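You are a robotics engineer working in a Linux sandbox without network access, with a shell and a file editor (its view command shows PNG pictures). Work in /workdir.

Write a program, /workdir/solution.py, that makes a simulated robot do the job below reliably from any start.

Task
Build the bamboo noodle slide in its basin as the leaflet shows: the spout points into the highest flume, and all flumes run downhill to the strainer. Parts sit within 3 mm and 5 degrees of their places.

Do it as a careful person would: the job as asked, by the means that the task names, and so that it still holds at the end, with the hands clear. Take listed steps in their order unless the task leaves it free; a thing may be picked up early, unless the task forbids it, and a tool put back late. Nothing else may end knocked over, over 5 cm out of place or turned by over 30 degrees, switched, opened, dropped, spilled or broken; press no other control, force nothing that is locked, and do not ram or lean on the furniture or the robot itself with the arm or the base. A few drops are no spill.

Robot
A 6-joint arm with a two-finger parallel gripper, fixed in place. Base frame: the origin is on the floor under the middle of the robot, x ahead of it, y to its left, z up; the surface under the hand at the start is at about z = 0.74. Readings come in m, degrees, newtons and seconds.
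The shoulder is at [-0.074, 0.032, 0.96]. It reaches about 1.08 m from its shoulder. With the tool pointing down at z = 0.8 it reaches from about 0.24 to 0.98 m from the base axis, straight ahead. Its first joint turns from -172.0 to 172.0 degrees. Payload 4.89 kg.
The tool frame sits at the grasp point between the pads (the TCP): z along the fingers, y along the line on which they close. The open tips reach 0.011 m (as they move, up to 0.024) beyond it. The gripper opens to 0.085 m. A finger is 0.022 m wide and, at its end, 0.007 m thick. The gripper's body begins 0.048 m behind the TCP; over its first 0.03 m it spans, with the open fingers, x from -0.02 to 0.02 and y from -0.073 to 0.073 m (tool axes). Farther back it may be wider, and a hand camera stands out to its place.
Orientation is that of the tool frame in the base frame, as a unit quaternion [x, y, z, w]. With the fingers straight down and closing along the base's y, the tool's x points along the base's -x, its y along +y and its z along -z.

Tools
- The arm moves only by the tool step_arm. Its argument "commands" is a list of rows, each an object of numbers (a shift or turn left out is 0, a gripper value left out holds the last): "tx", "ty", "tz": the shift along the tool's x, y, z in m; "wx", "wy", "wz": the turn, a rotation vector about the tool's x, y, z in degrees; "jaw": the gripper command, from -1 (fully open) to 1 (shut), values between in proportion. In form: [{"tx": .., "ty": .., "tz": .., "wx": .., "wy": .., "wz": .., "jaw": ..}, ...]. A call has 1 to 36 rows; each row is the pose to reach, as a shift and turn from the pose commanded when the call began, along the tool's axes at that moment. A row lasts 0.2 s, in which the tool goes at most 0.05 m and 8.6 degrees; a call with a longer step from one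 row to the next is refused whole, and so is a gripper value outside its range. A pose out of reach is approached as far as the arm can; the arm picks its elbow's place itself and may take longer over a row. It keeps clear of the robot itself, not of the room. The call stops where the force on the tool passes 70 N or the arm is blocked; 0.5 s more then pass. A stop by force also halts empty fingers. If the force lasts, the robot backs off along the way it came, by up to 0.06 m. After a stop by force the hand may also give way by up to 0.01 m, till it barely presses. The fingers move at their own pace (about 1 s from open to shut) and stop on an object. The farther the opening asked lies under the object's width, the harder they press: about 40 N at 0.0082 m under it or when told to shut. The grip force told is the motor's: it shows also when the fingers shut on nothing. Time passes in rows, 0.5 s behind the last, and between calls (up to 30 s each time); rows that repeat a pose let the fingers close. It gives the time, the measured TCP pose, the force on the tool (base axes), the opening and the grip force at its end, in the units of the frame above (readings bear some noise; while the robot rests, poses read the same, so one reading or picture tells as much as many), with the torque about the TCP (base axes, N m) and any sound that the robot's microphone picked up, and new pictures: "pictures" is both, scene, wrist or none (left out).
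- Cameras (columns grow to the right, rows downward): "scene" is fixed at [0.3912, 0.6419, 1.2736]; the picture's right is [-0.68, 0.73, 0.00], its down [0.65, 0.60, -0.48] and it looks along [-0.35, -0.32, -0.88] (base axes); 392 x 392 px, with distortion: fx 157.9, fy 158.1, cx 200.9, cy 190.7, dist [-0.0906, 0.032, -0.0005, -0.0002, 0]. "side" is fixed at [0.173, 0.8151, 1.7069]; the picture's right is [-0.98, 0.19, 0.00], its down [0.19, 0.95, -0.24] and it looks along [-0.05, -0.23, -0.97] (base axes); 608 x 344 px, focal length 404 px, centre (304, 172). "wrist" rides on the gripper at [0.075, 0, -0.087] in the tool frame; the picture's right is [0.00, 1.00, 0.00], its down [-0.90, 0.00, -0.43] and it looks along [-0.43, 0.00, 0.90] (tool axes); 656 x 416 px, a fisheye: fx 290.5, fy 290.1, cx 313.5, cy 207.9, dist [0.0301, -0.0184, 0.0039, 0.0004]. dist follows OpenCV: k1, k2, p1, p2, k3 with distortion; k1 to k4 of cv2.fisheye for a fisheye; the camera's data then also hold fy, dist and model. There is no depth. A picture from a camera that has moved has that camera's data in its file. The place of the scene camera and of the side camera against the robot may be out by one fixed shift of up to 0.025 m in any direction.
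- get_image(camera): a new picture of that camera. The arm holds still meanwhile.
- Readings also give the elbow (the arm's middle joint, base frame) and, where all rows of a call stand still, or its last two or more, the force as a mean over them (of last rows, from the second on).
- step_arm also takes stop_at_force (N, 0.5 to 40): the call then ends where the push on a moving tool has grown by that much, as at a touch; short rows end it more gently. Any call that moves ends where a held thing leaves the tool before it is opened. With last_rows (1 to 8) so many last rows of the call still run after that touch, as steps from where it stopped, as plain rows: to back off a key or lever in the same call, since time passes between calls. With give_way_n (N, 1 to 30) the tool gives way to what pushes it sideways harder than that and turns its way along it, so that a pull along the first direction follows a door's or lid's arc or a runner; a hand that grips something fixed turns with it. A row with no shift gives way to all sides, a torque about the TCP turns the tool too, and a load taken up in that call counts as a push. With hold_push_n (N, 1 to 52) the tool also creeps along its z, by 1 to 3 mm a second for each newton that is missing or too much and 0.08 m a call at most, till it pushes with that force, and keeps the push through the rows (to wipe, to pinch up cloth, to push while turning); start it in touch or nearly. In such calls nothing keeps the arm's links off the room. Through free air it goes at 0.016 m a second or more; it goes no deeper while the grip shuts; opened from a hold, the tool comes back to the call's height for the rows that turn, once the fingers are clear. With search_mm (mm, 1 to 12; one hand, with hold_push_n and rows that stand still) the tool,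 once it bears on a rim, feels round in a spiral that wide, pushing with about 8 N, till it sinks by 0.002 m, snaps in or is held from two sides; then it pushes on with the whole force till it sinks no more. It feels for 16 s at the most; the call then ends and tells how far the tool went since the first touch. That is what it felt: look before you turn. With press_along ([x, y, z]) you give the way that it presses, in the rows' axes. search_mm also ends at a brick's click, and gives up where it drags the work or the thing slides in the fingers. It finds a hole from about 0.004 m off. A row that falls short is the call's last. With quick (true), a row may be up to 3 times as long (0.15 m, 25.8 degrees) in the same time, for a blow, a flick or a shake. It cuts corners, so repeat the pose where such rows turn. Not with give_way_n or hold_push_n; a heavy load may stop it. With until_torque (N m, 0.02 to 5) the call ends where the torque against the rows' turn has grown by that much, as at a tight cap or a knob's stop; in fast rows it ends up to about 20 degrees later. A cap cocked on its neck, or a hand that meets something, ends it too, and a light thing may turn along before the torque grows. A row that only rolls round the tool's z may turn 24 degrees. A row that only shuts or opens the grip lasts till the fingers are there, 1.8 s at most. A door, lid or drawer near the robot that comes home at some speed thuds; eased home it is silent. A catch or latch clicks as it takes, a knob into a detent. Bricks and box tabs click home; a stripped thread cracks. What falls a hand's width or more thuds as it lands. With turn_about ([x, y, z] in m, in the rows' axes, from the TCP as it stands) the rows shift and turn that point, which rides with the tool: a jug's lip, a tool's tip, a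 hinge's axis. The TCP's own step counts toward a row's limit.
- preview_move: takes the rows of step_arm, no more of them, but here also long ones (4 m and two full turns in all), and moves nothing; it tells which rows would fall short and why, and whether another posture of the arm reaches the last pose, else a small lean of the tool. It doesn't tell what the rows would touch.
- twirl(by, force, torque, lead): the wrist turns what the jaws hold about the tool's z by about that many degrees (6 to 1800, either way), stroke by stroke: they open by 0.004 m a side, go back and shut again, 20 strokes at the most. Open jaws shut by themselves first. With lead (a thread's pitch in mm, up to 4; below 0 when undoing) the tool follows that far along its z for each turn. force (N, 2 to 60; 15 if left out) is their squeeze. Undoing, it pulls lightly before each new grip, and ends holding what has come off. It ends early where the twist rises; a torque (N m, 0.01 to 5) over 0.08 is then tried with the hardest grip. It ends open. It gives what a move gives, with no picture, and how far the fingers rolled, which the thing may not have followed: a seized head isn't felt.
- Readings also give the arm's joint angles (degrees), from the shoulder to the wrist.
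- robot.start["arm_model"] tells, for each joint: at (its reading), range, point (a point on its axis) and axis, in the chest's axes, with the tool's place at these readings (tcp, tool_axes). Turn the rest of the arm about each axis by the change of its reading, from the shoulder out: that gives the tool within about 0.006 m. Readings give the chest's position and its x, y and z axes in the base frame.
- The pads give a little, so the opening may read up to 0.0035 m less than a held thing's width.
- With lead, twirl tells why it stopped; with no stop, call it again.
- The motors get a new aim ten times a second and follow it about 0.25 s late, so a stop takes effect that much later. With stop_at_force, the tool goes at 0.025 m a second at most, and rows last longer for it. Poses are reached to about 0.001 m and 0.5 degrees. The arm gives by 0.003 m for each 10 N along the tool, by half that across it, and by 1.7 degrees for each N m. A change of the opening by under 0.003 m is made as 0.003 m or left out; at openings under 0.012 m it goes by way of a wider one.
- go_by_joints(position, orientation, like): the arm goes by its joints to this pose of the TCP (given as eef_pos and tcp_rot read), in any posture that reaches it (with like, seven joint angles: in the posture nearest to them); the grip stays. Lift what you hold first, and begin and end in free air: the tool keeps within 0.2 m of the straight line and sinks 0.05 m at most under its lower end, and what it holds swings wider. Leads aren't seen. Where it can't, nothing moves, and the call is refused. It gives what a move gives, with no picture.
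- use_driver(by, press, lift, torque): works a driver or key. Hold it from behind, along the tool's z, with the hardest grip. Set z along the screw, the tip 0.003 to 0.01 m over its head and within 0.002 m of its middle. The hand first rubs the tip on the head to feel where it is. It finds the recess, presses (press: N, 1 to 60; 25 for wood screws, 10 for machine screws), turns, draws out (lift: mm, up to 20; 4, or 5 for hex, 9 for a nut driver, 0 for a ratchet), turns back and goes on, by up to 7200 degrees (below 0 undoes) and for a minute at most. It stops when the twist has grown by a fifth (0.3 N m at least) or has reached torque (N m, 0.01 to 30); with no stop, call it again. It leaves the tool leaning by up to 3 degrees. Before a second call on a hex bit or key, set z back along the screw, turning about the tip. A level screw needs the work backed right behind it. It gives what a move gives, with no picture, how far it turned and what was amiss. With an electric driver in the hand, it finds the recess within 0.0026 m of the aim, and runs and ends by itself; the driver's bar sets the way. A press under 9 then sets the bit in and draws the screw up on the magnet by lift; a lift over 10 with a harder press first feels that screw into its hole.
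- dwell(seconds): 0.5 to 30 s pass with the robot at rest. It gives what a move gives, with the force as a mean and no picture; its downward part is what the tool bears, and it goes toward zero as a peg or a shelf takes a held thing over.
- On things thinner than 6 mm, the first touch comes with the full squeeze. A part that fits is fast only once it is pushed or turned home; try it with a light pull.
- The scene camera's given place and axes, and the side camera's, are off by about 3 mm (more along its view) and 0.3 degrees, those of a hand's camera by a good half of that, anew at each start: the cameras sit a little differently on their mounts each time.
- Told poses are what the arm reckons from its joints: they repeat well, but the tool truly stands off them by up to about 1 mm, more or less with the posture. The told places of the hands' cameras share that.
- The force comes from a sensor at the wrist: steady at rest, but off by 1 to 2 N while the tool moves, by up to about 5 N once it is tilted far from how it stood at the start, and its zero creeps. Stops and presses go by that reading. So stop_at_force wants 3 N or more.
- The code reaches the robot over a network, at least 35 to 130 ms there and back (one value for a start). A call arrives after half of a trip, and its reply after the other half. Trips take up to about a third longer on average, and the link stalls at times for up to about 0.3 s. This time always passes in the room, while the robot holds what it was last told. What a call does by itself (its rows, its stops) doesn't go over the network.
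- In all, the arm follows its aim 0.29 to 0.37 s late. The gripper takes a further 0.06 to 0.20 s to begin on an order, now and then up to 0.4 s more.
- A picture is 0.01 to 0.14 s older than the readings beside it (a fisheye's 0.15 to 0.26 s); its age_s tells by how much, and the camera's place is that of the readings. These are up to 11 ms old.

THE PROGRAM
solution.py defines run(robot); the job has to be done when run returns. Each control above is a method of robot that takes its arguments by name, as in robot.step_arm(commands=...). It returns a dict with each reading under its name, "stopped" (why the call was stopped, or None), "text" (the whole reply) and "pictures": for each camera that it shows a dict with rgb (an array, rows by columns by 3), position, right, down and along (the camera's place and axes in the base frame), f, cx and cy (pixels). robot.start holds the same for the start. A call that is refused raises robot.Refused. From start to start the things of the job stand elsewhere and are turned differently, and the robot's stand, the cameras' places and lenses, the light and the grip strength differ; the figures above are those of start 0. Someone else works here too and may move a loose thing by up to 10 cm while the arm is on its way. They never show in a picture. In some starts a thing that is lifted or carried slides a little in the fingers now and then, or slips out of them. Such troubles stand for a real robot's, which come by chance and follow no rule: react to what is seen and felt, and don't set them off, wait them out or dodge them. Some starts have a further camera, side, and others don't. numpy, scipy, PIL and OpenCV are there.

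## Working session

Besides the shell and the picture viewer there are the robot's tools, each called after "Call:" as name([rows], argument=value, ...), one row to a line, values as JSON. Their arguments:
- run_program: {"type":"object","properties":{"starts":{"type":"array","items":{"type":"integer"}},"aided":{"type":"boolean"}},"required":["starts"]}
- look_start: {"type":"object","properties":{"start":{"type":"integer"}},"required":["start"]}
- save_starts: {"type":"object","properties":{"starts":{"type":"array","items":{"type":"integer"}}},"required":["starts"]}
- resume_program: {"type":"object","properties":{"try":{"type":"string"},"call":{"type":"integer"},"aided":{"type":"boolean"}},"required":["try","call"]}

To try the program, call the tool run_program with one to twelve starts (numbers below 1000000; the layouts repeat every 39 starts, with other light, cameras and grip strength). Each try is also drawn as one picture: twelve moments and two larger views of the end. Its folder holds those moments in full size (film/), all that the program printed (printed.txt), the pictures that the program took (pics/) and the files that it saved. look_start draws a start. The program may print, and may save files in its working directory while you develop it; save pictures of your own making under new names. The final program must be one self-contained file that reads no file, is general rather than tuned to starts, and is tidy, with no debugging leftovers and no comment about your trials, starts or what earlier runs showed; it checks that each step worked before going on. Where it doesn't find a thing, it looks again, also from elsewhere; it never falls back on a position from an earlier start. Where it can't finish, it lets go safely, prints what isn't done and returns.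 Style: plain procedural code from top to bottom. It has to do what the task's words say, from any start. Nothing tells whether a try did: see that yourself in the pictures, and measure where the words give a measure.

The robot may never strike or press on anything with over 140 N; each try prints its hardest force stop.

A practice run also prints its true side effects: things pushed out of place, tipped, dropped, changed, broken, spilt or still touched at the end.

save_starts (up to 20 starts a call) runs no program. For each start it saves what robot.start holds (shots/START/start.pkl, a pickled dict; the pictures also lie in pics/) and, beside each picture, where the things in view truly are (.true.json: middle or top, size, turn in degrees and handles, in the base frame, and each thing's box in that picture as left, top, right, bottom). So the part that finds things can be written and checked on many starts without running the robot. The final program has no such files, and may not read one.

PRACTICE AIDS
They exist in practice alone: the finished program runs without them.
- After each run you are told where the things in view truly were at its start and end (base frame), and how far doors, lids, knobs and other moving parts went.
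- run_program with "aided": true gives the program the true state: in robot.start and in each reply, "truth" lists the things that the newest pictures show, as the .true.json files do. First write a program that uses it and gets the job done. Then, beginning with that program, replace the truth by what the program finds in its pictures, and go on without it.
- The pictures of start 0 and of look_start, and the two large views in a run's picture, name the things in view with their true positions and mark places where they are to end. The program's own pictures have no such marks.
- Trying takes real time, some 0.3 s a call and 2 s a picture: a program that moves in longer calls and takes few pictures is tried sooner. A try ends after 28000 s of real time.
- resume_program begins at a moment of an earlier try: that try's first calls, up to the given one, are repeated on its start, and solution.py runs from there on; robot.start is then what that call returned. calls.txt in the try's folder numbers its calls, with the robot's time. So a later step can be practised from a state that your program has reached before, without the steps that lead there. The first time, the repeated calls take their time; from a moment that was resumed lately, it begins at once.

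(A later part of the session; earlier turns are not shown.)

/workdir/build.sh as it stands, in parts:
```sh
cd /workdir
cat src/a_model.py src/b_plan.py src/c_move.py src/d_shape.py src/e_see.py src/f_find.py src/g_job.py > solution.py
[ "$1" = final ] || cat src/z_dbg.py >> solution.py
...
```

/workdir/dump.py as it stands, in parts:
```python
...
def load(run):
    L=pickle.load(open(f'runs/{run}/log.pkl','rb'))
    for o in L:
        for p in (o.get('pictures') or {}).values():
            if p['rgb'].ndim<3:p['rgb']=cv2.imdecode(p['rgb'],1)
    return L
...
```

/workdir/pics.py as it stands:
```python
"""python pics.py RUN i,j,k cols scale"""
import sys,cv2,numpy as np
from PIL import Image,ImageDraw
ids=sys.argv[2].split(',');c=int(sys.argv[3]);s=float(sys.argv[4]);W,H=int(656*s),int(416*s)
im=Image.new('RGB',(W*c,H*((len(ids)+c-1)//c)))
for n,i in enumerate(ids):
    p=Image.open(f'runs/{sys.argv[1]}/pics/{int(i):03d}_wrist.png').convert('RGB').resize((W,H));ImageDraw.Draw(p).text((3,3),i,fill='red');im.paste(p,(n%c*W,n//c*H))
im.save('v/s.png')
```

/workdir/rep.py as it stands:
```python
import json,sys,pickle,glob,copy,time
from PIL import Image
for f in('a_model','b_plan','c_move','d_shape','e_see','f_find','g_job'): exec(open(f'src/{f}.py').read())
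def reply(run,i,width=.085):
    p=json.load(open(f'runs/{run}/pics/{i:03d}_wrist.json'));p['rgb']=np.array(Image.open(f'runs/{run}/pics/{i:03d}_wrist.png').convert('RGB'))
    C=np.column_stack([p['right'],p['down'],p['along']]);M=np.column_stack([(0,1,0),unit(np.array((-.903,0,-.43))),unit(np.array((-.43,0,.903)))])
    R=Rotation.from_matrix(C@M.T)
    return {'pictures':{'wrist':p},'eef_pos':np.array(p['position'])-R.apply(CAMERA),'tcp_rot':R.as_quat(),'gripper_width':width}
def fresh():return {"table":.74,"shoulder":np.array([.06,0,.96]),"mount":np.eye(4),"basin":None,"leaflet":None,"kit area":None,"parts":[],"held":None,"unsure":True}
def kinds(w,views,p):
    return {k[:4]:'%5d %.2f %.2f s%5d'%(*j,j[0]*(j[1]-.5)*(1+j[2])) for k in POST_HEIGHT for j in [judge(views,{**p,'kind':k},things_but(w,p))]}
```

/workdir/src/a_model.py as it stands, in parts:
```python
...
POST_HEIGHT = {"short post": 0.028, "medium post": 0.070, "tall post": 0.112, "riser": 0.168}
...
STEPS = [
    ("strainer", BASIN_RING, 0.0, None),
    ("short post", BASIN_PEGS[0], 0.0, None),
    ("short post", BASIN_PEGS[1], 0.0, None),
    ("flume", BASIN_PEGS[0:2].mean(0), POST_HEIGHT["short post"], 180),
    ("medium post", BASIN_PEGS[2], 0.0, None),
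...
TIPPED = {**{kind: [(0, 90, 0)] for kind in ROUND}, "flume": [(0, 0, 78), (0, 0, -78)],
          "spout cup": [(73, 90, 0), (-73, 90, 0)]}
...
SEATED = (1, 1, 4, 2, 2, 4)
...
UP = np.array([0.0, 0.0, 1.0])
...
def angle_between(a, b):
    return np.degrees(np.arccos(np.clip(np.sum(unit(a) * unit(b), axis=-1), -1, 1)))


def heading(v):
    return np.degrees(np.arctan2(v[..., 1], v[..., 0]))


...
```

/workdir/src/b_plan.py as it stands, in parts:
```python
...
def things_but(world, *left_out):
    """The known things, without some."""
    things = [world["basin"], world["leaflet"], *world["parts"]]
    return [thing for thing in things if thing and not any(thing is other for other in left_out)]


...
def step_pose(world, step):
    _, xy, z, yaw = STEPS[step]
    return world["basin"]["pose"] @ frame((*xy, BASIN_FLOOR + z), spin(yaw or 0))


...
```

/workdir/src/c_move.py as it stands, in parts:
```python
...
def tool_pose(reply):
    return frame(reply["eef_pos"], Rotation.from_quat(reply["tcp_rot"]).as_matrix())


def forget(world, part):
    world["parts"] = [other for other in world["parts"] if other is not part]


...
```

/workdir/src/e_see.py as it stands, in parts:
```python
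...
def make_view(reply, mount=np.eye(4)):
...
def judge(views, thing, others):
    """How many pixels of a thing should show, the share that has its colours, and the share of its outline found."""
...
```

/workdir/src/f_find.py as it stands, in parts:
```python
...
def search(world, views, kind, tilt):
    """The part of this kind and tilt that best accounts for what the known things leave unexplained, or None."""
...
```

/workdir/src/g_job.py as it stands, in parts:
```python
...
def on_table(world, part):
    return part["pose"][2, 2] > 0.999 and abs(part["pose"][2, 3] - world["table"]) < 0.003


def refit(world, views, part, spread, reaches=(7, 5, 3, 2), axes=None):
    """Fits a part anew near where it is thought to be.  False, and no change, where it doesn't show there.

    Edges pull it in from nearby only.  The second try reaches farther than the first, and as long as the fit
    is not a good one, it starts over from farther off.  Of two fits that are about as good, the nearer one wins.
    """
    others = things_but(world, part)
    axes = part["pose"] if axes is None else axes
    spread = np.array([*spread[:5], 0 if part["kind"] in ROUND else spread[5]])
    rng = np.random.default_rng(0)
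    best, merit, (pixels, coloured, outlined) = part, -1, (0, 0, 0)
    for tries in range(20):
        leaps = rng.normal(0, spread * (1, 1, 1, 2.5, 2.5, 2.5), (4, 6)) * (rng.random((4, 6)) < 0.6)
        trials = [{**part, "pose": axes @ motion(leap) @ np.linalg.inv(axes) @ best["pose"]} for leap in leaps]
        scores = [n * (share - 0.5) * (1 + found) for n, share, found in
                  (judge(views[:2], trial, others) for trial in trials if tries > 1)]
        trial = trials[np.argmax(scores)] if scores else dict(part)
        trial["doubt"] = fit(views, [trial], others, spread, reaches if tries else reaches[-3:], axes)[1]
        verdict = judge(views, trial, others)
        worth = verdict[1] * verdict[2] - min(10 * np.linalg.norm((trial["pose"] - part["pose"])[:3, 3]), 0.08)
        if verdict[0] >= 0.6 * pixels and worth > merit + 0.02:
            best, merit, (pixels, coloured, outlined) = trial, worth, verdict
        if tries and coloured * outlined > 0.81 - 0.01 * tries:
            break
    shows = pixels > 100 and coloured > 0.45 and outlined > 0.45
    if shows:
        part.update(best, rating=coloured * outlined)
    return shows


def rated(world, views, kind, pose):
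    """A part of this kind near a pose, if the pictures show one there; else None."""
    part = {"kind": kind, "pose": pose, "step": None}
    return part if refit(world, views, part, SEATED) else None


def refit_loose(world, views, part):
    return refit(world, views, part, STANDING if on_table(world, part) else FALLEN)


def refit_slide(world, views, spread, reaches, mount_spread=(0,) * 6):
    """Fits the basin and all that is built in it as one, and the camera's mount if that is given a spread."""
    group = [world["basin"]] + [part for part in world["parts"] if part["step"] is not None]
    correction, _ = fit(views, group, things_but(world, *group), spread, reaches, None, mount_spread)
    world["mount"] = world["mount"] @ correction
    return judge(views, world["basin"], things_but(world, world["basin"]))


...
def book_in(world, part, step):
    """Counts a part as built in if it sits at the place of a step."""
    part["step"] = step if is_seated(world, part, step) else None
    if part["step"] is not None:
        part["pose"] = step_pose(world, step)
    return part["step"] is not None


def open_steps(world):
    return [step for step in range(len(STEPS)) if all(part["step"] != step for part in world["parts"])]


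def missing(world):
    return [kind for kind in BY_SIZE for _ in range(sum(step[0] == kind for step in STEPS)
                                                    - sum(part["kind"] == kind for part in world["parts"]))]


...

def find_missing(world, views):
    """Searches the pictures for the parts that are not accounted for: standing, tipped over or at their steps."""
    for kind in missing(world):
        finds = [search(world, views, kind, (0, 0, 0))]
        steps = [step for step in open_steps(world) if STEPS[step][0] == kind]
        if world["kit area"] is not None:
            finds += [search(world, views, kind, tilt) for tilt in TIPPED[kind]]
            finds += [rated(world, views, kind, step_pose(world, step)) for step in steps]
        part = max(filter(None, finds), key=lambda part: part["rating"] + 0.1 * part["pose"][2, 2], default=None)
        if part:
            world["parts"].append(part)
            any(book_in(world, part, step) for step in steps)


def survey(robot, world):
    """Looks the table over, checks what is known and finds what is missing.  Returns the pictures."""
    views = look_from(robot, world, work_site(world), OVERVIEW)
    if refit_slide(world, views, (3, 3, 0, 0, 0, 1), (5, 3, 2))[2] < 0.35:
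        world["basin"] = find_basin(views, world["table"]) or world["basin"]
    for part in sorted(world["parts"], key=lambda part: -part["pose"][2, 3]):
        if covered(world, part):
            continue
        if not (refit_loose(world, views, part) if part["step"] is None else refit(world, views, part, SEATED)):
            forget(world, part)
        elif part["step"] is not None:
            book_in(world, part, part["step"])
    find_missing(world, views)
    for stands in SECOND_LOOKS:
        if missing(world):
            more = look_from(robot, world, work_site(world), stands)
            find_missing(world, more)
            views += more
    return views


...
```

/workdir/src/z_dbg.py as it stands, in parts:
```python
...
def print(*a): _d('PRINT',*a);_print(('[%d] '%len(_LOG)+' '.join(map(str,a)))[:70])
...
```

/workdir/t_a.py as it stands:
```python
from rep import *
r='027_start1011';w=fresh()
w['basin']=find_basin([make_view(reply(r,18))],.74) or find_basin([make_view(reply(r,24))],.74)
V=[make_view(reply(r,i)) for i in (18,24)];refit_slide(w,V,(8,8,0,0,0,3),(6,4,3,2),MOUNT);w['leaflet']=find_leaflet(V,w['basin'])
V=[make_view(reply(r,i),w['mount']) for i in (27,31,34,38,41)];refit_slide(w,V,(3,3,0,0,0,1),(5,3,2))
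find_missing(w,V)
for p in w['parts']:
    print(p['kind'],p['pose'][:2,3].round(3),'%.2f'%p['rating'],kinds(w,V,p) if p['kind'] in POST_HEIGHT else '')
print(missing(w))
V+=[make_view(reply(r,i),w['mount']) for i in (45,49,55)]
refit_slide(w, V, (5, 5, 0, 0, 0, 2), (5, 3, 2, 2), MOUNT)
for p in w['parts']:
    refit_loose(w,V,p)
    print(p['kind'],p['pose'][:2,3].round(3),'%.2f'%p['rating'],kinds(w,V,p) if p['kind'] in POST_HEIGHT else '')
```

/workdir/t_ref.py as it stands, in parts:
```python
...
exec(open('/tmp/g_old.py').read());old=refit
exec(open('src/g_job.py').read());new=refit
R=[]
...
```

```bash
cd /workdir && cat src/c_move.py; sed -n 1,260p src/b_plan.py
```

```text
# ---------------------------------------------------------------- moving
class Setback(Exception):
    """Things are not as they were thought to be."""


def tool_pose(reply):
    return frame(reply["eef_pos"], Rotation.from_quat(reply["tcp_rot"]).as_matrix())


def forget(world, part):
    world["parts"] = [other for other in world["parts"] if other is not part]


def take_in(world, reply):
    world["tool"], world["opening"] = tool_pose(reply), reply["gripper_width"]
    if world["held"]:
        world["held"]["pose"] = world["tool"] @ world["in hand"]
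        if world["opening"] < world["grip"] - min(0.008, 0.6 * world["grip"]):
            lost, world["held"] = world["held"], None
            forget(world, lost)
            raise Setback(f"the {lost['kind']} slipped out of the fingers")


def to_rows(world, poses):
    moves = np.linalg.inv(world["tool"]) @ np.array(poses)
    values = np.c_[moves[:, :3, 3], Rotation.from_matrix(moves[:, :3, :3]).as_rotvec(degrees=True)]
    return [dict(zip(("tx", "ty", "tz", "wx", "wy", "wz"), row)) for row in values.tolist()]


def send(robot, world, poses, opening=None, **options):
    """Runs through tool poses, one a row.  True where nothing stopped the arm."""
    for first in range(0, len(poses), ROWS_PER_CALL):
        rows = to_rows(world, poses[first:first + ROWS_PER_CALL])
        if opening is not None:
            rows[0]["jaw"] = float(np.clip(1 - 2 * opening / OPEN, -1, 1))
        reply = robot.step_arm(commands=rows, **options)
        take_in(world, reply)
        if reply["stopped"] or "stopped in row" in reply["text"] or "out of reach" in reply["text"]:
            return False
    return True


def glide(robot, world, goal):
    """A straight, eased move."""
    poses = between(to_state(world, world["tool"]), to_state(world, goal), 0.015, 5, ease=True)
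    if not send(robot, world, [*poses, goal]):
        raise Setback("the arm was stopped")


def feel_down(robot, world, depth, force, way=UP):
    """Lowers the hand slowly.  True where it came to bear on something."""
    steps = np.linspace(0, depth, int(depth / 0.003) + 2)[1:]
    return not send(robot, world, [shifted(world["tool"], -z * way) for z in steps], stop_at_force=force)


def rise(robot, world, height):
    glide(robot, world, shifted(world["tool"], height * UP))


def travel(robot, world, goal, opening=None):
    """Goes to a tool pose by a way that keeps the hand and its load clear.  False where there is none."""
    held = world["held"]
    load = balls(held["kind"], world["in hand"]) if held else None
    found = routes(world, world["tool"], goal, max(world["opening"], opening or 0), obstacles(world, held), load)
    for route in itertools.islice(found, 50):
        poses = [T for a, b in zip(route, route[1:]) for T in between(a, b, 0.022 if held else 0.031, 5, ease=True)]
        poses.append(goal)
        if "fall short" not in robot.preview_move(commands=to_rows(world, poses[:ROWS_PER_CALL]))["text"]:
            if not send(robot, world, poses, opening):
                raise Setback("the arm was stopped")
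            return True
    return False


def set_opening(robot, world, opening):
    send(robot, world, [world["tool"]], opening)


# ---------------------------------------------------------------- room for the hand
def tip_travel(width):
    """How far the fingertips have come forward at this opening."""
    return np.sqrt(0.0575 ** 2 - (width / 2 - 0.005) ** 2) - 0.0436


def hand_boxes(width):
    """Middles and half sizes of boxes that cover the hand, in the tool frame."""
    e, h = tip_travel(width), width / 2
    boxes = [(-0.020, 0.020, -0.040, 0.040, -0.100, -0.048), (-0.039, 0.039, -0.028, 0.028, -0.24, -0.085),
             (-0.028, 0.028, -0.039, 0.039, -0.24, -0.085), (0.030, 0.100, -0.020, 0.020, -0.135, -0.078),
             (-0.058, -0.030, -0.025, 0.025, -0.125, -0.078)]
    for x, inner, outer, back, front in ((0.011, h, h + 0.008, e - 0.005, e + 0.011),
                                         (0.011, h, h + 0.014, e - 0.027, e - 0.005),
                                         (0.020, h, h + 0.031, -0.055, e - 0.025),
                                         (0.015, 0.030, 0.072, -0.097, -0.048)):
        boxes += [(-x, x, inner, outer, back, front), (-x, x, -outer, -inner, back, front)]
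    boxes = np.array(boxes)
    return (boxes[:, 1::2] + boxes[:, ::2]) / 2, (boxes[:, 1::2] - boxes[:, ::2]) / 2


def balls(kind, T):
    """Rows of x, y, z and radius that cover a thing at the pose T."""
    if kind in POST_HEIGHT:
        rows = [(0, 0, z, POST_RADIUS) for z in np.arange(POST_HEIGHT[kind] - 0.002, 0.004, -0.007)]
    elif kind == "flume":
        rows = [(x, y, FLUME_RIM - x * FLUME_SLOPE - z, 0.008) for x in np.linspace(-0.069, 0.069, 15)
                for y, z in ((-0.014, 0.006), (0, 0.013), (0.014, 0.006))]
        rows += [(x, 0, 0.011, 0.013) for x in (-FLUME_FOOT, FLUME_FOOT)]
    elif kind == "spout cup":
        rows = [(*p, 0.008) for z in (0.007, 0.023, 0.039) for p in circle(0.013, z, 9)]
        rows += [(x, 0, 0.030 - 0.3 * x, 0.007) for x in (0.025, 0.035, 0.044)]
    elif kind == "strainer":
        rows = [(*p, 0.008) for z in (0.007, 0.027) for p in circle(0.021, z, 14)]
    elif kind == "basin":
        rows = [(x, y, 0.017, 0.005) for x in np.linspace(-0.128, 0.128, 33) for y in (-0.107, 0.107)]
        rows += [(x, y, 0.017, 0.005) for x in (-0.129, 0.129) for y in np.linspace(-0.1, 0.1, 26)]
        rows += [(x, y, 0.014, 0.006) for x, y in BASIN_PEGS]
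    elif kind == "leaflet":
        rows = [(x, 0.589 * s + 0.022, 0.808 * s - 0.016, 0.032) for x in np.linspace(-0.185, 0.185, 14)
                for s in np.linspace(0.02, 0.305, 11)]
        rows += [(0, 50.193, 0.2, 50)]  # the wall that it leans on
    else:  # the robot's stand and foot
        rows = [(x, 0.080, -0.175, 0.03) for x in np.linspace(-0.15, 0.085, 9)]
        rows += [(0.085, y, -0.175, 0.03) for y in np.linspace(-0.2, 0.05, 9)]
        rows += [(0, 0, z, 0.08) for z in (-0.12, -0.06, 0.0)]
    rows = np.array(rows, float)
    rows[:, :3] = apply(T, rows[:, :3])
    return rows


def things_but(world, *left_out):
    """The known things, without some."""
    things = [world["basin"], world["leaflet"], *world["parts"]]
    return [thing for thing in things if thing and not any(thing is other for other in left_out)]


def obstacles(world, without=None):
    rows = [balls(thing["kind"], thing["pose"]) for thing in things_but(world, without)]
    return np.vstack([balls("stand", frame(world["shoulder"])), *rows])


def arm_posture(world, poses):
    """For tool poses: whether the arm reaches them, its first and last joint, and points on its wrist."""
    z = poses[:, :3, 2]
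    wrist = poses[:, :3, 3] - TOOL_LENGTH * z - world["shoulder"]
    radius = np.maximum(np.hypot(wrist[:, 0], wrist[:, 1]), ARM_OFFSET + 1e-6)
    first = np.arctan2(wrist[:, 1], wrist[:, 0]) - np.arcsin(ARM_OFFSET / radius)
    out = np.stack([np.cos(first), np.sin(first), 0 * first], 1)
    side = np.cross(UP, out)
    link = np.cross(side, z)
    bend = np.linalg.norm(link, axis=1)
    link = unit(link)
    last = np.degrees(np.arctan2(-np.sum(link * poses[:, :3, 1], 1), np.sum(link * poses[:, :3, 0], 1)))
    forearm_end = wrist + WRIST_LINK * link - ARM_OFFSET * side
    ahead, reach = np.sum(forearm_end * out, 1), np.linalg.norm(forearm_end, axis=1)
    cosine = (UPPER_ARM ** 2 + reach ** 2 - FOREARM ** 2) / (2 * UPPER_ARM * reach)
    lift = np.arctan2(ahead, forearm_end[:, 2]) - np.arccos(np.clip(cosine, -1, 1))
    upper_arm = np.sin(lift)[:, None] * out + np.outer(np.cos(lift), UP)
    forearm = forearm_end - UPPER_ARM * upper_arm
    fold = np.degrees(np.arctan2(np.sum(np.cross(forearm, link) * side, 1), np.sum(forearm * link, 1))) % 360
    hand = HAND_CORNERS @ poses[:, :3].transpose(0, 2, 1) - (world["shoulder"] + ARM_OFFSET * side)[:, None]
    along = np.clip(hand @ upper_arm[:, :, None], 0, UPPER_ARM)
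    arm_gap = np.linalg.norm(hand - along * upper_arm[:, None], axis=2).min(1)
    mast_ahead, mast_side = out[:, :2] @ MAST, side[:, :2] @ MAST
    mast_gap = np.hypot(np.maximum(np.minimum(UPPER_ARM * np.sin(lift), 0) - mast_ahead, 0),
                        mast_side - np.clip(mast_side, 0, 0.14))
    over_stand = (forearm_end[:, 2] < -0.07) & (ahead < 0.24)
    good = ((reach > 0.162) & (reach < 0.806) & (ahead > 0.06) & (np.abs(last) < 168) & (fold < 250)
            & (bend > 0.35) & (arm_gap > 0.1) & (mast_gap > 0.116) & ~over_stand)
    joints = np.stack([wrist, wrist + WRIST_LINK * link, forearm_end], 1) + world["shoulder"]
    return good, np.degrees(first), last, joints


def clearance(world, poses, width, things, load=None):
    """The smallest gap between the things and the hand, the wrist or the load, for each tool pose."""
    middle, half = hand_boxes(width)
    gaps = np.full(len(poses), 0.04)
    for i, (T, joints) in enumerate(zip(poses, arm_posture(world, poses)[3])):
        local = (things[:, :3] - T[:3, 3]) @ T[:3, :3]
        near = np.all(np.abs(local - (0.02, 0, -0.1)) < np.add((0.11, 0.10, 0.16), things[:, 3:]), axis=1)
        if near.any():
            d = np.abs(local[near, None] - middle) - half
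            d = np.linalg.norm(np.maximum(d, 0), axis=2) + np.minimum(d.max(2), 0) - things[near, 3:]
            gaps[i] = min(gaps[i], d.min())
        d = np.linalg.norm(things[:, None, :3] - joints, axis=2) - things[:, 3:] - 0.065
        gaps[i] = min(gaps[i], d.min(), joints[:, 2].min() - 0.065 - world["table"])
        if load is not None:
            near = np.all((local > load[:, :3].min(0) - 0.08) & (local < load[:, :3].max(0) + 0.08), axis=1)
            if near.any():
                d = np.linalg.norm(local[near, None] - load[:, :3], axis=2) - things[near, 3:] - load[:, 3]
                gaps[i] = min(gaps[i], d.min())
    return gaps


def height_over_table(world, poses, width, load=None):
    middle, half = hand_boxes(width)
    up = poses[:, 2, :3]
    low = (up @ middle.T - np.abs(up) @ half.T).min(1)
    if load is not None:
        low = np.minimum(low, (up @ load[:, :3].T - load[:, 3]).min(1))
    return poses[:, 2, 3] + low - world["table"]


# ---------------------------------------------------------------- routes
def to_state(world, T):
    """A tool pose as position, lean and turn, with the turn in the range of the last joint."""
    back = -T[:3, 2]
    lean = unit(np.cross(UP, back)) * angle_between(UP, back)
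    yaw = heading(Rotation.from_rotvec(-lean, degrees=True).apply(T[:3, 0]))
    _, first, last, _ = arm_posture(world, T[None])
    near = 180 + first[0] - last[0]
    return np.r_[T[:3, 3], lean[:2], near + wrap(yaw - near)]


def to_poses(states):
    poses = np.tile(np.eye(4), (len(states), 1, 1))
    lean = Rotation.from_rotvec(states[:, 3:6] * (1, 1, 0), degrees=True).as_matrix()
    poses[:, :3, :3], poses[:, :3, 3] = lean @ spin(states[:, 5]) @ FINGERS_DOWN, states[:, :3]
    return poses


def between(a, b, step, step_turn, ease=False):
    """Tool poses on the way from state a (left out) to state b."""
    d = b - a
    n = int(np.ceil(max(np.linalg.norm(d[:3]) / step, (np.hypot(d[3], d[4]) + abs(d[5])) / step_turn, 1)))
    t = np.arange(1, n + 1) / n
    return to_poses(a + np.outer(t * t * (3 - 2 * t) if ease else t, d))


def routes(world, start, goal, width, things, load=None):
    """Yields lists of states that lead up, across and down from one tool pose to another."""
    margin = 0.015
    a, b = to_state(world, start), to_state(world, goal)
    at_ends = np.minimum(clearance(world, np.array([start, goal]), width, things, load) - 0.001, margin)
    needs = (at_ends[0], margin, at_ends[1])
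    rng = np.random.default_rng(0)
    low, high = sorted((a[2], b[2]))
    heights = np.r_[np.arange(low, high, 0.02), np.arange(high, max(high + 0.01, 1.16), 0.015)]
    if load is None:  # an empty hand goes over all parts, should one have been moved
        heights = sorted(heights, key=lambda z: max(z - world["table"] - 0.23, 9 * (world["table"] + 0.23 - z)))
    for z in heights:
        checks = 0
        for k in range(25):
            via = np.array([a, b])
            via[:, 2] = np.maximum(via[:, 2], z)
            via[:, :2] += rng.normal(0, 0.005 * k, (2, 2)) * (rng.random((2, 1)) < 0.7)
            path = [a, *via, b]
            legs = {i: between(path[i], path[i + 1], 0.015, 8) for i in (1, 0, 2)
                    if np.abs(path[i + 1] - path[i]).max() > 1e-6}
            if not all(arm_posture(world, leg)[0].all() for leg in legs.values()):
                continue
            if 1 in legs and height_over_table(world, legs[1], width, load).min() < 0.010:
                break
            if all(clearance(world, leg[part::4], width, things, load).min(initial=1) >= needs[i]
                   for part in range(4) for i, leg in legs.items()):
                yield [a] + [path[i + 1] for i in sorted(legs)]
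                continue
            checks += 1
            if k == 0 or checks == 3:
                break


# ---------------------------------------------------------------- grasps and plans
@functools.cache
def grasps(kind, tipped, laid_down):
    """Tool poses in the frame of a part, the width that they grip, and how awkward each is.

    A part that has tipped over is taken with the fingertips and at a slant, so that the hand can stand it up.
    A flume is then held by its end wall, or by a foot if it is only to be laid down elsewhere.
    """
    around, leans, rolls, shifts = range(0, 360, 10), (0, 12, -12, 24, -24), (0,), [(0, 0)]
    width, bite = WIDTH[kind], 0.019  # the fingertips reach that far past the spot
    if tipped:
        leans, bite = (40, -40, 50, -50, 60, -60, 70, -70, 85, -85), 0.010
        if kind in POST_HEIGHT:
            spot, bite = frame((POST_HEIGHT[kind] - 0.012) * UP), 0.003
            shifts += [(0, -z) for z in (0.02, 0.045, 0.07) if z < POST_HEIGHT[kind] - 0.03]
        elif kind == "flume" and laid_down:
            spot, bite = frame((-FLUME_FOOT, 0, 0.011)), 0.004
            around, leans, width = (90, -90), (78, -78, 90, -90), 0.024
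        elif kind == "flume":
            spot = frame(FLUME_RIM * UP, turn((0, 1, 0), np.degrees(FLUME_SLOPE))) @ frame((FLUME_WALL, 0, 0))
            around, leans, width = (90, -90), (20, -20, 28, -28, 36, -36), 0.004
        else:
            spot = frame((0.027 if kind == "strainer" else 0.043) * UP)
    elif kind in POST_HEIGHT:
        spot, leans = frame(max(POST_HEIGHT[kind] - 0.014, 0.025) * UP), leans + (36, -36)
        shifts += [(0, 0.008)] if kind != "short post" else []
    elif kind == "flume":
        spot, around, rolls = frame((FLUME_RIM + 0.003) * UP), (0, 180), (0, 8, -8, 16, -16)
        shifts += [(x, -x * FLUME_SLOPE) for x in (0.015, -0.015, 0.03, -0.03)]
    elif kind == "spout cup":
        spot, around = frame(0.038 * UP), (0, 180, 20, -20, 160, -160, 40, -40, 140, -140)
    else:
        spot = frame(0.032 * UP)
    yaw, lean, roll, x, z = np.array([(y, l, r, *s) for y in around for l in leans for r in rolls for s in shifts]).T
    holds = np.tile(np.eye(4), (len(yaw), 1, 1))
    holds[:, :3, :3] = spin(yaw) @ turn((0, 1, 0), lean) @ turn((1, 0, 0), roll) @ FINGERS_DOWN
    holds[:, :3, 3] = np.stack([x, 0 * x, z], 1) - (tip_travel(width) + 0.011 - bite) * holds[:, :3, 2]
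    spout_hidden = (kind == "spout cup") * (np.abs(wrap(yaw)) > 90)
    return spot @ holds, width, 0.15 * np.abs(lean) + 0.5 * np.abs(roll) + 150 * np.hypot(x, z) + 4 * spout_hidden


def step_pose(world, step):
    _, xy, z, yaw = STEPS[step]
    return world["basin"]["pose"] @ frame((*xy, BASIN_FLOOR + z), spin(yaw or 0))


def alike(kind, pose):
    """The poses in which an upright part looks the same as in this one."""
    return np.array([pose @ frame(R=spin(yaw)) for yaw in (range(0, 360, 15) if kind in ROUND else [0])])


def room_above(world, poses, width, things, way=UP):
    """The smallest gap on the straight way down to each tool pose; negative where the arm can't go."""
    gaps = np.full(len(poses), 0.04)
    for height in (0, HOVER, HOVER / 2):
        live = np.flatnonzero(gaps > 0)
        raised = poses.copy()
        raised[:, :3, 3] += height * way
        raised = raised[live]
        good = arm_posture(world, raised)[0] & (height_over_table(world, raised, width) > 0.003)
        gaps[live[~good]] = -1
        gaps[live[good]] = np.minimum(gaps[live[good]], clearance(world, raised[good], width, things))
    return gaps


def sight(tool, target, things):
    """From 0 to 1: how well the things keep out of the camera's line of sight to a point."""
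    line = np.linspace(target, apply(tool, CAMERA), 16)[3:]
    return np.clip(gap_between(np.c_[line, np.zeros(len(line))], things) / 0.012, 0, 1)


def best_goal(world, goals, hold, width, things, tool):
    """The goal with most room, the best sight and the least turn from a tool pose, and its merit; or None."""
    places = goals @ hold
    room = room_above(world, places, width + RELEASE, things)
```

```bash
cd /workdir && cat > t_b.py <<'E'
from rep import *
r='027_start1008'
for i in (143,145,148,151,155,158,165,167,171,174,179):
    o=reply(r,i);print(i,o['eef_pos'].round(3),round(heading(tool_pose(o)[:3,0])),round(angle_between(-tool_pose(o)[:3,2],UP)))
E
python t_b.py; sed -n 143,182p runs/027_start1008/calls.txt | tr '\n' ';' | sed 's/ s step_arm//g;s/ s preview_move/P/g'; python pics.py 027_start1008 148,151,155,158,165,167 3 0.6; ls runs/027_start1008 runs/027_start1008/film
```

```text
143 [0.124 0.601 0.861] -93 0
145 [0.125 0.601 0.841] -94 1
148 [0.124 0.602 0.826] -94 1
151 [0.124 0.601 0.88 ] -94 1
155 [0.393 0.399 0.863] -100 0
158 [0.393 0.398 0.809] -100 0
165 [0.162 0.549 0.852] 2 0
167 [0.163 0.549 0.833] 1 0
171 [0.163 0.549 0.817] 1 0
174 [0.163 0.548 0.872] 1 0
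179 [0.115 0.373 0.856] -122 0
143 284.8;144 285.7;145 286.9P;146 291.7;147 295.2;148 296.2;149 297.5;150 302.0;151 303.0;152 304.8;153 306.2;154 306.3P;155 308.2;156 308.2P;157 312.0;158 312.9;159 313.0P;160 315.2;161 316.1;162 316.2P;163 318.4;164 319.4;165 319.5P;166 321.6;167 322.6;168 322.7P;169 324.8;170 325.8;171 339.1P;172 342.1;173 343.0;174 343.5P;175 346.4;176 347.4;177 347.5P;178 349.8;179 350.8;180 350.9P;181 353.4;182 354.4;runs/027_start1008:
calls.txt
film
film.png
pics
printed.txt
solution.py

runs/027_start1008/film:
00_0s.png
01_24s.png
02_61s.png
03_110s.png
04_140s.png
05_179s.png
06_223s.png
07_278s.png
08_357s.png
09_508s.png
10_627s.png
11_774s.png
```

View /workdir/v/s.png

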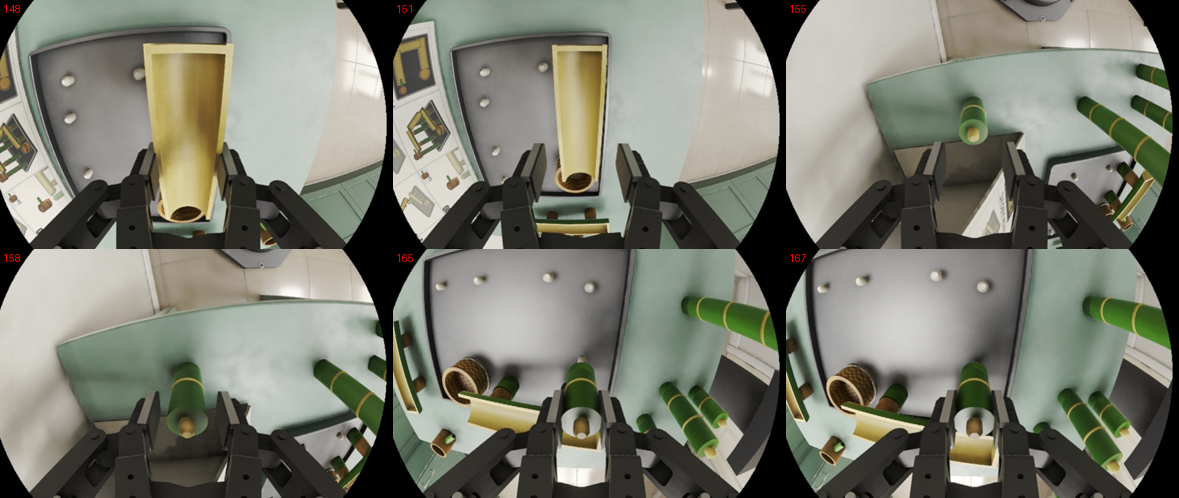

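```bash
cd /workdir && python pics.py 027_start1008 179,182,190,193,196,199 3 0.6; cat > t_b.py <<'E'
from rep import *
r='027_start1008'
for i in (174,179,182,190,193):
    o=reply(r,i);print(i,o['eef_pos'].round(3),round(heading(tool_pose(o)[:3,0])),round(angle_between(-tool_pose(o)[:3,2],UP)))
E
python t_b.py; python - <<'E'
import json
print({k:v for k,v in json.load(open('/workdir/runs/027_start1008/pics/182_wrist.json')).items() if k in('age_s','time_s')})
E
sed -n 260,418p src/b_plan.py
```

```text
174 [0.163 0.548 0.872] 1 0
179 [0.115 0.373 0.856] -122 0
182 [0.114 0.374 0.801] -122 0
190 [0.223 0.462 1.07 ] 176 0
193 [0.063 0.474 1.069] 176 0
{'age_s': 0.188}
    room = room_above(world, places, width + RELEASE, things)
    merits = 1000 * np.minimum(room, 0.008)
    merits -= 0.01 * np.abs(arm_posture(world, places)[2] - arm_posture(world, tool[None])[2])
    merits[room <= 0.002] = -np.inf
    for i in np.flatnonzero(room > 0.002):
        merits[i] += 3 * sight(shifted(places[i], NEAR * UP), goals[i, :3, 3] + NEAR * UP, things)
    return (goals[np.argmax(merits)], merits.max()) if room.max() > 0.002 else None


def is_tipped(pose):
    return pose[2, 2] < 0.7


def plan_transfer(world, part, goals):
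    """The best way to hold a part so as to take it and set it down at one of the goals, or None."""
    things = obstacles(world, part)
    tipped = is_tipped(part["pose"])
    holds, width, awkward = grasps(part["kind"], tipped, is_tipped(goals[0]))
    picks = part["pose"] @ holds
    ways = -picks[:, :3, 2] if tipped else np.tile(UP, (len(picks), 1))
    gaps = room_above(world, picks, width + APPROACH, things, ways)
    merits = 1000 * np.minimum(gaps, 0.010) - awkward - 0.005 * np.abs(arm_posture(world, picks)[2])
    merits -= 100 * tipped * np.abs(picks[:, 2, 1])  # the fingers should close level
    for tried in part.get("tried", []):  # another side is worth a try where one has failed
        merits -= 5 * (np.sum(picks[:, :3, :3] * tried[:3, :3], (1, 2)) > 2.7)
    for i in np.flatnonzero(gaps > 0.002):
        merits[i] += sum(2 * sight(shifted(picks[i], z * ways[i]), picks[i, :3, 3], things) for z in (0, HOVER))
    plans = []
    for i in [i for i in np.argsort(-merits) if gaps[i] > 0.002]:
        best = best_goal(world, goals, holds[i], width, things, picks[i])
        if best:
            plans.append({"part": part, "hold": holds[i], "way": ways[i], "width": width, "goals": goals,
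                          "goal": best[0], "merit": merits[i] + best[1]})
        if len(plans) == 30:
            break
    for plan in sorted(plans, key=lambda plan: -plan["merit"]):
        pick, place = part["pose"] @ plan["hold"], plan["goal"] @ plan["hold"]
        load = balls(part["kind"], np.linalg.inv(plan["hold"]))
        hover = shifted(pick, HOVER * plan["way"])
        if (any(routes(world, shifted(pick, LIFT * UP), shifted(place, SIGHT * UP), width, things, load))
                and any(routes(world, world["tool"], hover, width + APPROACH, obstacles(world)))):
            return plan
    return None


def gap_between(a, b):
    """The smallest gap between two sets of balls."""
    return (np.linalg.norm(a[:, None, :3] - b[:, :3], axis=2) - a[:, 3:] - b[:, 3]).min()


def off_basin(world, pose):
    """How far outside the basin's walls a pose lies."""
    return np.max(np.abs(np.linalg.inv(world["basin"]["pose"]) @ pose)[:2, 3] - BASIN_SIZE / 2)


def plan_step(world, step):
    """The best plan that brings a loose part straight to the place of a step, or None."""
    kind, pose = STEPS[step][0], step_pose(world, step)
    space = np.vstack([balls(kind, shifted(pose, z * UP)) for z in (0, SIGHT / 2, SIGHT)])
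    loose = [part for part in world["parts"] if part["step"] is None]
    in_the_way = [part for part in loose if gap_between(space, balls(part["kind"], part["pose"])) < 0.002]
    plans = [plan_transfer(world, part, alike(kind, pose)) for part in loose
             if part["kind"] == kind and all(other is part for other in in_the_way)]
    plans = [{**plan, "step": step} for plan in plans if plan]
    urgency = 200 if kind == "flume" else 20  # what lies next to the basin gets hemmed in as the slide grows
    return max(plans, key=lambda plan: plan["merit"] - urgency * off_basin(world, plan["part"]["pose"]), default=None)


def in_kit_area(world, points):
    return all(cv2.pointPolygonTest(world["kit area"], point, False) > 0 for point in points[:, :2].tolist())


def free_places(world, part, tilt=np.eye(3)):
    """Poses for a part on the table, where the kit lay; those with most room around come first."""
    rest = frame(-(shape(part["kind"])["quads"] @ tilt[2]).min() * UP, tilt)
    things = obstacles(world, part)
    things = things[things[:, 2] - things[:, 3] < world["table"] + 0.2]
    ranked = []
    for cell in plane_grid(world["basin"]["pose"][:3, 3], 0.36, 0.03, world["table"]).reshape(-1, 3):
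        if off_basin(world, frame(cell)) < 0.025:
            continue
        for yaw in [0] if part["kind"] in ROUND and not is_tipped(rest) else range(0, 360, 30):
            pose = frame(cell, spin(yaw)) @ rest
            space = balls(part["kind"], pose)
            if in_kit_area(world, space[::3]):
                ranked.append((min(gap_between(space[::2], things), 0.05)
                               - 0.05 * np.linalg.norm(cell - part["pose"][:3, 3]), pose))
    return [pose for merit, pose in sorted(ranked, key=lambda entry: -entry[0]) if merit > 0]


def covered(world, part):
    """Whether another part sits on this one."""
    return any(other["step"] == RESTS_UNDER.get(part["step"], -1) for other in world["parts"])


def plan_detour(world, step):
    """A plan to set a part aside, the step's own or one in its way, after which the step can be done; or None."""
    kind = STEPS[step][0]
    wanted = [part for part in world["parts"] if part["kind"] == kind and part["step"] is None]
    spots = [part["pose"][:3, 3] for part in wanted] + [step_pose(world, step)[:3, 3]]
    movable = [part for part in world["parts"] if not covered(world, part)]
    movable.sort(key=lambda part: (part["step"] is not None, np.linalg.norm(spots - part["pose"][:3, 3], axis=1).min()))
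    for part in movable:
        others = [other for other in world["parts"] if other is not part]
        if not any(part is other for other in wanted) and not plan_step({**world, "parts": others}, step):
            continue
        places = free_places(world, part)[:30]
        if is_tipped(part["pose"]):
            places += free_places(world, part, part["pose"][:3, :3])[:600:5]
        for pose in places:
            plan = plan_transfer(world, part, alike(part["kind"], pose))
            if plan and plan_step({**world, "parts": others + [{**part, "pose": pose, "step": None}]}, step):
                return {**plan, "step": None}
    return None


def plan_clearing(world, step):
    """A plan to stand a fallen part of a step up anywhere, or else to take a loose part away from it; or None."""
    loose = [part for part in world["parts"] if part["step"] is None]
    for wanted in [part for part in loose if part["kind"] == STEPS[step][0]]:
        space = balls(wanted["kind"], wanted["pose"])
        gaps = [gap_between(space, balls(part["kind"], part["pose"])) for part in loose]
        for gap, part in sorted(zip(gaps, loose), key=lambda entry: entry[0]):
            if part is wanted:
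                places = free_places(world, part)[::5] if is_tipped(part["pose"]) else []
            else:
                places = [pose for pose in (free_places(world, part) if gap < 0.09 else [])
                          if gap_between(space, balls(part["kind"], pose)) > 0.11]
            for pose in places[:20]:
                plan = plan_transfer(world, part, alike(part["kind"], pose))
                if plan:
                    return {**plan, "step": None}
    return None


def plan_drag(world, step):
    """A fallen post of a step, and two tool poses between which it can be drawn lengthwise into the open; or None."""
    kind, ways = STEPS[step][0], []
    for part in world["parts"]:
        if part["kind"] == kind and kind in POST_HEIGHT and is_tipped(part["pose"]):
            things = obstacles(world, part)
            for length in np.arange(-0.16, 0.17, 0.02):
                shifts = np.linspace(0, length * part["pose"][:3, 2] * (1, 1, 0), 9)
                spaces = [balls(kind, shifted(part["pose"], shift)) for shift in shifts]
                gaps = [gap_between(space, things) for space in spaces]
                if (min(gaps) > min(gaps[0], 0) - 0.005 and gaps[-1] > gaps[0] + 0.005
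                        and in_kit_area(world, spaces[-1].mean(0, keepdims=True))):
                    ways.append((gaps[-1], part, shifts, things))
    for _, part, shifts, things in sorted(ways, key=lambda way: -way[0]):
        for lean in (0, 12, 24):
            holds = []
            for share, yaw, toward in np.ndindex(3, 12, 8 if lean else 1):
                R = turn(spin(45 * toward)[:, 0], lean) @ spin(30 * yaw) @ FINGERS_DOWN
                tips = apply(part["pose"], (0.25 + 0.25 * share) * POST_HEIGHT[kind] * UP) + POST_RADIUS * UP
                holds.append([frame(tips + shift - (tip_travel(0) + 0.011) * R[:, 2], R) for shift in shifts])
            room = [room_above(world, np.array(poses), 0, things).min() for poses in holds]
            if max(room) > 0.003:
                return part, *holds[np.argmax(room)][::len(shifts) - 1]
    return None
```

View /workdir/v/s.png

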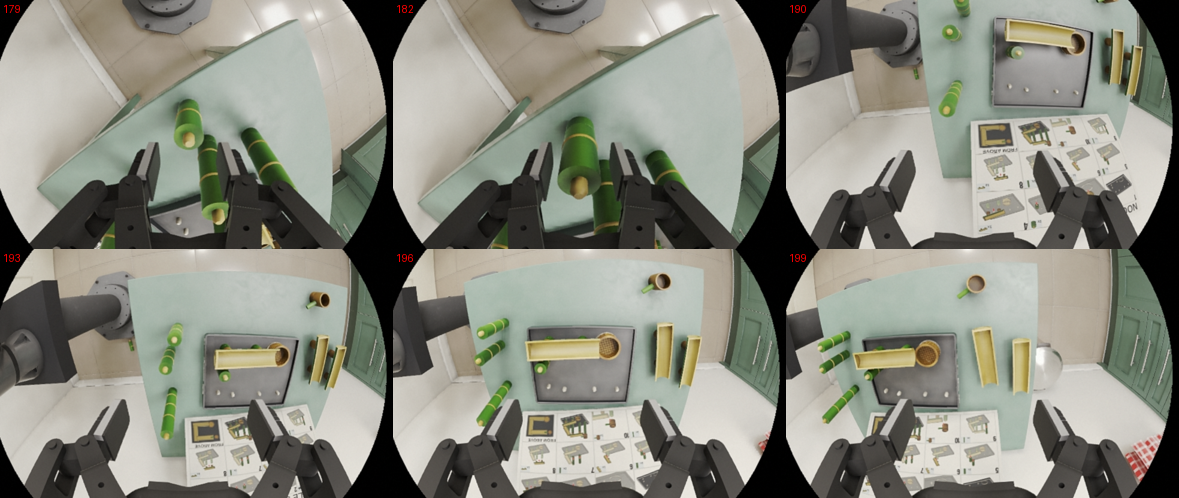

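```bash
cd /workdir && for d in runs/0{14,16,20,22,24,27}_*; do if grep -q slipped $d/printed.txt 2>/dev/null; then echo -n "$(basename $d) $(grep -c slipped $d/printed.txt) $(grep -c 'Not done' $d/printed.txt) "; if [ -f $d/dbg.txt ]; then grep -B3 -m1 'PRINT.*slipped' $d/dbg.txt | grep -v refit | sed -E 's/ F \[[^]]*\]//' | cut -c1-150 | tr '\n' '|'; else grep slipped $d/printed.txt | tr '\n' ' '; fi; echo; fi; done | cut -c1-420
```

```text
014_start2 1 0 144 358.9 set_opening<take<transfer [0.4368, 0.0504, 0.8012] w 0.0256  |145 360.3 glide<rise<take [0.4365, 0.0505, 0.8191] w 0.0256  |146 362.5 travel<carry<transfer [0.4497, 0.1203, 0.8591] w 0.0 ['stopped in row 6: the held thing left the tool; the commanded pose is '] stopped in r|PRINT Setback: the medium post slipped out of the fingers.|
014_start22 1 0 148 337.4 set_opening<take<transfer [0.2406, 0.357, 0.8519] w 0.026  |149 338.7 glide<rise<take [0.2406, 0.3573, 0.8699] w 0.026  |150 340.5 travel<carry<transfer [0.2405, 0.357, 0.9938] w 0.0 ['stopped in row 6: the held thing left the tool; the commanded pose is '] stopped in ro|PRINT Setback: the tall post slipped out of the fingers.|
014_start6 1 1 252 562.2 set_opening<take<transfer [0.1385, 0.3731, 0.8525] w 0.0256  |253 563.7 glide<rise<take [0.1387, 0.3731, 0.87] w 0.0256  |254 565.5 travel<carry<transfer [0.1536, 0.3858, 0.9965] w 0.0 ['stopped in row 6: the held thing left the tool; the commanded pose is '] stopped in r|PRINT Setback: the tall post slipped out of the fingers.|
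020_start43 3 0 122 301.3 set_opening<take<transfer [0.2792, 0.3234, 0.801] w 0.0258  |123 302.6 glide<rise<take [0.2789, 0.3237, 0.8185] w 0.0258  |124 304.6 travel<carry<transfer [0.2697, 0.4075, 0.8594] w 0.0 ['stopped in row 7: the held thing left the tool; the commanded pose is '] stopped in r|PRINT Setback: the medium post slipped out of the fingers.|
020_start55 1 1 210 469.0 feel_down<seat<transfer [0.2459, 0.6427, 0.919] w 0.0393 ['stopped in row 7: the force on the tool changed by as much as was aske'] stopped |      depth [-0.1, 0.9, 6.1] nudge [0. 0. 0.]|211 471.1 feel_down<seat<transfer [0.2461, 0.6426, 0.908] w 0.0088 ['stopped in row 6: the held thing left the tool; the commanded pose is '] stopped |PRINT Setback: the flume slipped out of the fingers.|
022_start101 1 1 187 450.0 set_opening<take<transfer [0.3343, 0.448, 0.8515] w 0.0256  |188 451.4 glide<rise<take [0.3341, 0.4481, 0.8693] w 0.0256  |189 453.2 travel<carry<transfer [0.3341, 0.4474, 0.9889] w 0.0 ['stopped in row 6: the held thing left the tool; the commanded pose is '] stopped in r|PRINT Setback: the tall post slipped out of the fingers.|
022_start95 1 0 183 431.6 set_opening<take<transfer [0.171, 0.4095, 0.8515] w 0.0257  |184 432.9 glide<rise<take [0.1708, 0.409, 0.8697] w 0.0257  |185 434.6 travel<carry<transfer [0.1702, 0.4083, 1.0042] w 0.0 ['stopped in row 6: the held thing left the tool; the commanded pose is '] stopped in r|PRINT Setback: the tall post slipped out of the fingers.|
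024_start123 1 1 115 276.7 set_opening<take<transfer [0.1867, 0.3498, 0.81] w 0.0257  |116 278.0 glide<rise<take [0.1867, 0.3497, 0.8279] w 0.0257  |117 279.6 travel<carry<transfer [0.1869, 0.3499, 0.9267] w 0.0 ['stopped in row 5: the held thing left the tool; the commanded pose is '] stopped in r|PRINT Setback: the medium post slipped out of the fingers.|
027_start1008 1 1 Setback: the medium post slipped out of the fingers. 
```

```bash
cd /workdir && python - <<'E'
import re
s=open('src/g_job.py').read()
s=s.replace('''        scores = [n * (share - 0.5) * (1 + found) for n, share, found in
                  (judge(views[:2], trial, others) for trial in trials if tries > 1)]
''','''        scores = [support(views[:2], trial, others) for trial in trials if tries > 1]
''')
s=s.replace('''def refit_slide(world, views, spread''','''def kind_shown(world, views, part):
    """Standing posts differ in height alone: the kind that the pictures bear out best at a part's place."""
    if part["kind"] not in POST_HEIGHT or not on_table(world, part):
        return part["kind"]
    return max(POST_HEIGHT, key=lambda kind: support(views, {**part, "kind": kind}, things_but(world, part)))


def refit_slide(world, views, spread''')
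old=s[s.index('def find_missing'):s.index('def survey')]
new='''def find_missing(world, views):
    """Searches the pictures for the parts that are not accounted for: standing, tipped over or at their steps."""
    wanted = missing(world)
    while wanted:
        kind = wanted.pop(0)
        finds = [search(world, views, kind, (0, 0, 0))]
        steps = [step for step in open_steps(world) if STEPS[step][0] == kind]
        if world["kit area"] is not None:
            finds += [search(world, views, kind, tilt) for tilt in TIPPED[kind]]
            finds += [rated(world, views, kind, step_pose(world, step)) for step in steps]
        part = max(filter(None, finds), key=lambda part: part["rating"] + 0.1 * part["pose"][2, 2], default=None)
        shown = part and kind_shown(world, views, part)
        if shown != kind and shown in missing(world):
            world["parts"].append({**part, "kind": shown})
            wanted = missing(world)
        elif part:
            world["parts"].append(part)
            any(book_in(world, part, step) for step in steps)


'''
s=s.replace(old,new)
s=s.replace('''        if not (refit_loose(world, views, part) if part["step"] is None else refit(world, views, part, SEATED)):
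            forget(world, part)
        elif part["step"] is not None:
''','''        shows = refit_loose(world, views, part) if part["step"] is None else refit(world, views, part, SEATED)
        if not shows or kind_shown(world, views, part) != part["kind"]:
            forget(world, part)
        elif part["step"] is not None:
''')
open('src/g_job.py','w').write(s)
s=open('src/e_see.py').read()
s=s.rstrip('\n')+'''


def support(views, thing, others):
    """How much of the pictures speaks for a thing, less what speaks against it."""
    pixels, coloured, outlined = judge(views, thing, others)
    return pixels * (coloured - 0.5) * (1 + outlined)
'''
open('src/e_see.py','w').write(s)
E
python t_a.py | cut -c1-50 | head -13
cat > t_k.py <<'E'
from rep import *
# margins of the kind check in all survey picture sets of logged runs
import os
worst=[]
for d in sorted(glob.glob('runs/02[024]_*/log.pkl')):
    L=pickle.load(open(d,'rb'));sets=[];cur=[]
    for i,o in enumerate(L):
        if 'pictures' in o:
            if 'survey' in o['tag']: cur.append(i)
            else:
                if cur: sets.append((cur[:5],i))
                cur=[]
    for idx,nxt in sets:
        w=L[nxt]['world']
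        if not w['parts']:continue
        V=[]
        for i in idx:
            o=dict(L[i]);o['pictures']={'wrist':{**o['pictures']['wrist'],'rgb':cv2.imdecode(o['pictures']['wrist']['rgb'],1)}};V.append(make_view(o,w['mount']))
        for p in w['parts']:
            if p['kind'] in POST_HEIGHT and on_table(w,p):
                s={k:support(V,{**p,'kind':k},things_but(w,p)) for k in POST_HEIGHT};own=s.pop(p['kind'])
                worst.append((round(max(s.values())/max(own,1),2),d[5:-8],idx[0],p['kind'],int(own),max(s,key=s.get)))
worst.sort(reverse=True);print(len(worst))
for x in worst[:12]:print(x)
E
time python t_k.py
```

```text
flume [0.221 0.743] 0.82 
flume [0.258 0.814] 0.76 
flume [0.05  0.583] 0.88 
strainer [0.117 0.834] 0.81 
spout cup [0.06  0.731] 0.67 
tall post [0.284 0.296] 0.32 {'shor': ' 1450 0.76 
riser [0.388 0.283] 0.70 {'shor': '  918 0.74 0.78
tall post [0.216 0.351] 0.72 {'shor': ' 1627 0.74 
medium post [0.163 0.352] 0.73 {'shor': ' 1699 0.7
medium post [0.066 0.448] 0.77 {'shor': ' 1400 0.7
short post [0.064 0.347] 0.83 {'shor': ' 1403 0.87
short post [0.008 0.364] 0.84 {'shor': ' 1124 0.87
[]
290
(np.float64(0.66), '020_start64', 11, 'tall post', 3174, 'riser')
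(np.float64(0.58), '020_start64', 11, 'medium post', 1976, 'tall post')
(np.float64(0.58), '020_start58', 10, 'riser', 3855, 'tall post')
(np.float64(0.56), '022_start78', 159, 'riser', 3314, 'tall post')
(np.float64(0.56), '022_start78', 11, 'riser', 3264, 'tall post')
(np.float64(0.56), '020_start52', 11, 'tall post', 2695, 'riser')
(np.float64(0.55), '024_start152', 11, 'tall post', 3231, 'riser')
(np.float64(0.55), '022_start92', 83, 'medium post', 2036, 'tall post')
(np.float64(0.54), '024_start152', 11, 'medium post', 1831, 'tall post')
(np.float64(0.54), '022_start92', 83, 'riser', 3841, 'tall post')
(np.float64(0.54), '020_start70', 12, 'riser', 2603, 'tall post')
(np.float64(0.53), '024_start152', 11, 'riser', 2984, 'tall post')
real	0m49.519s
user	0m48.107s
sys	0m1.156s
```

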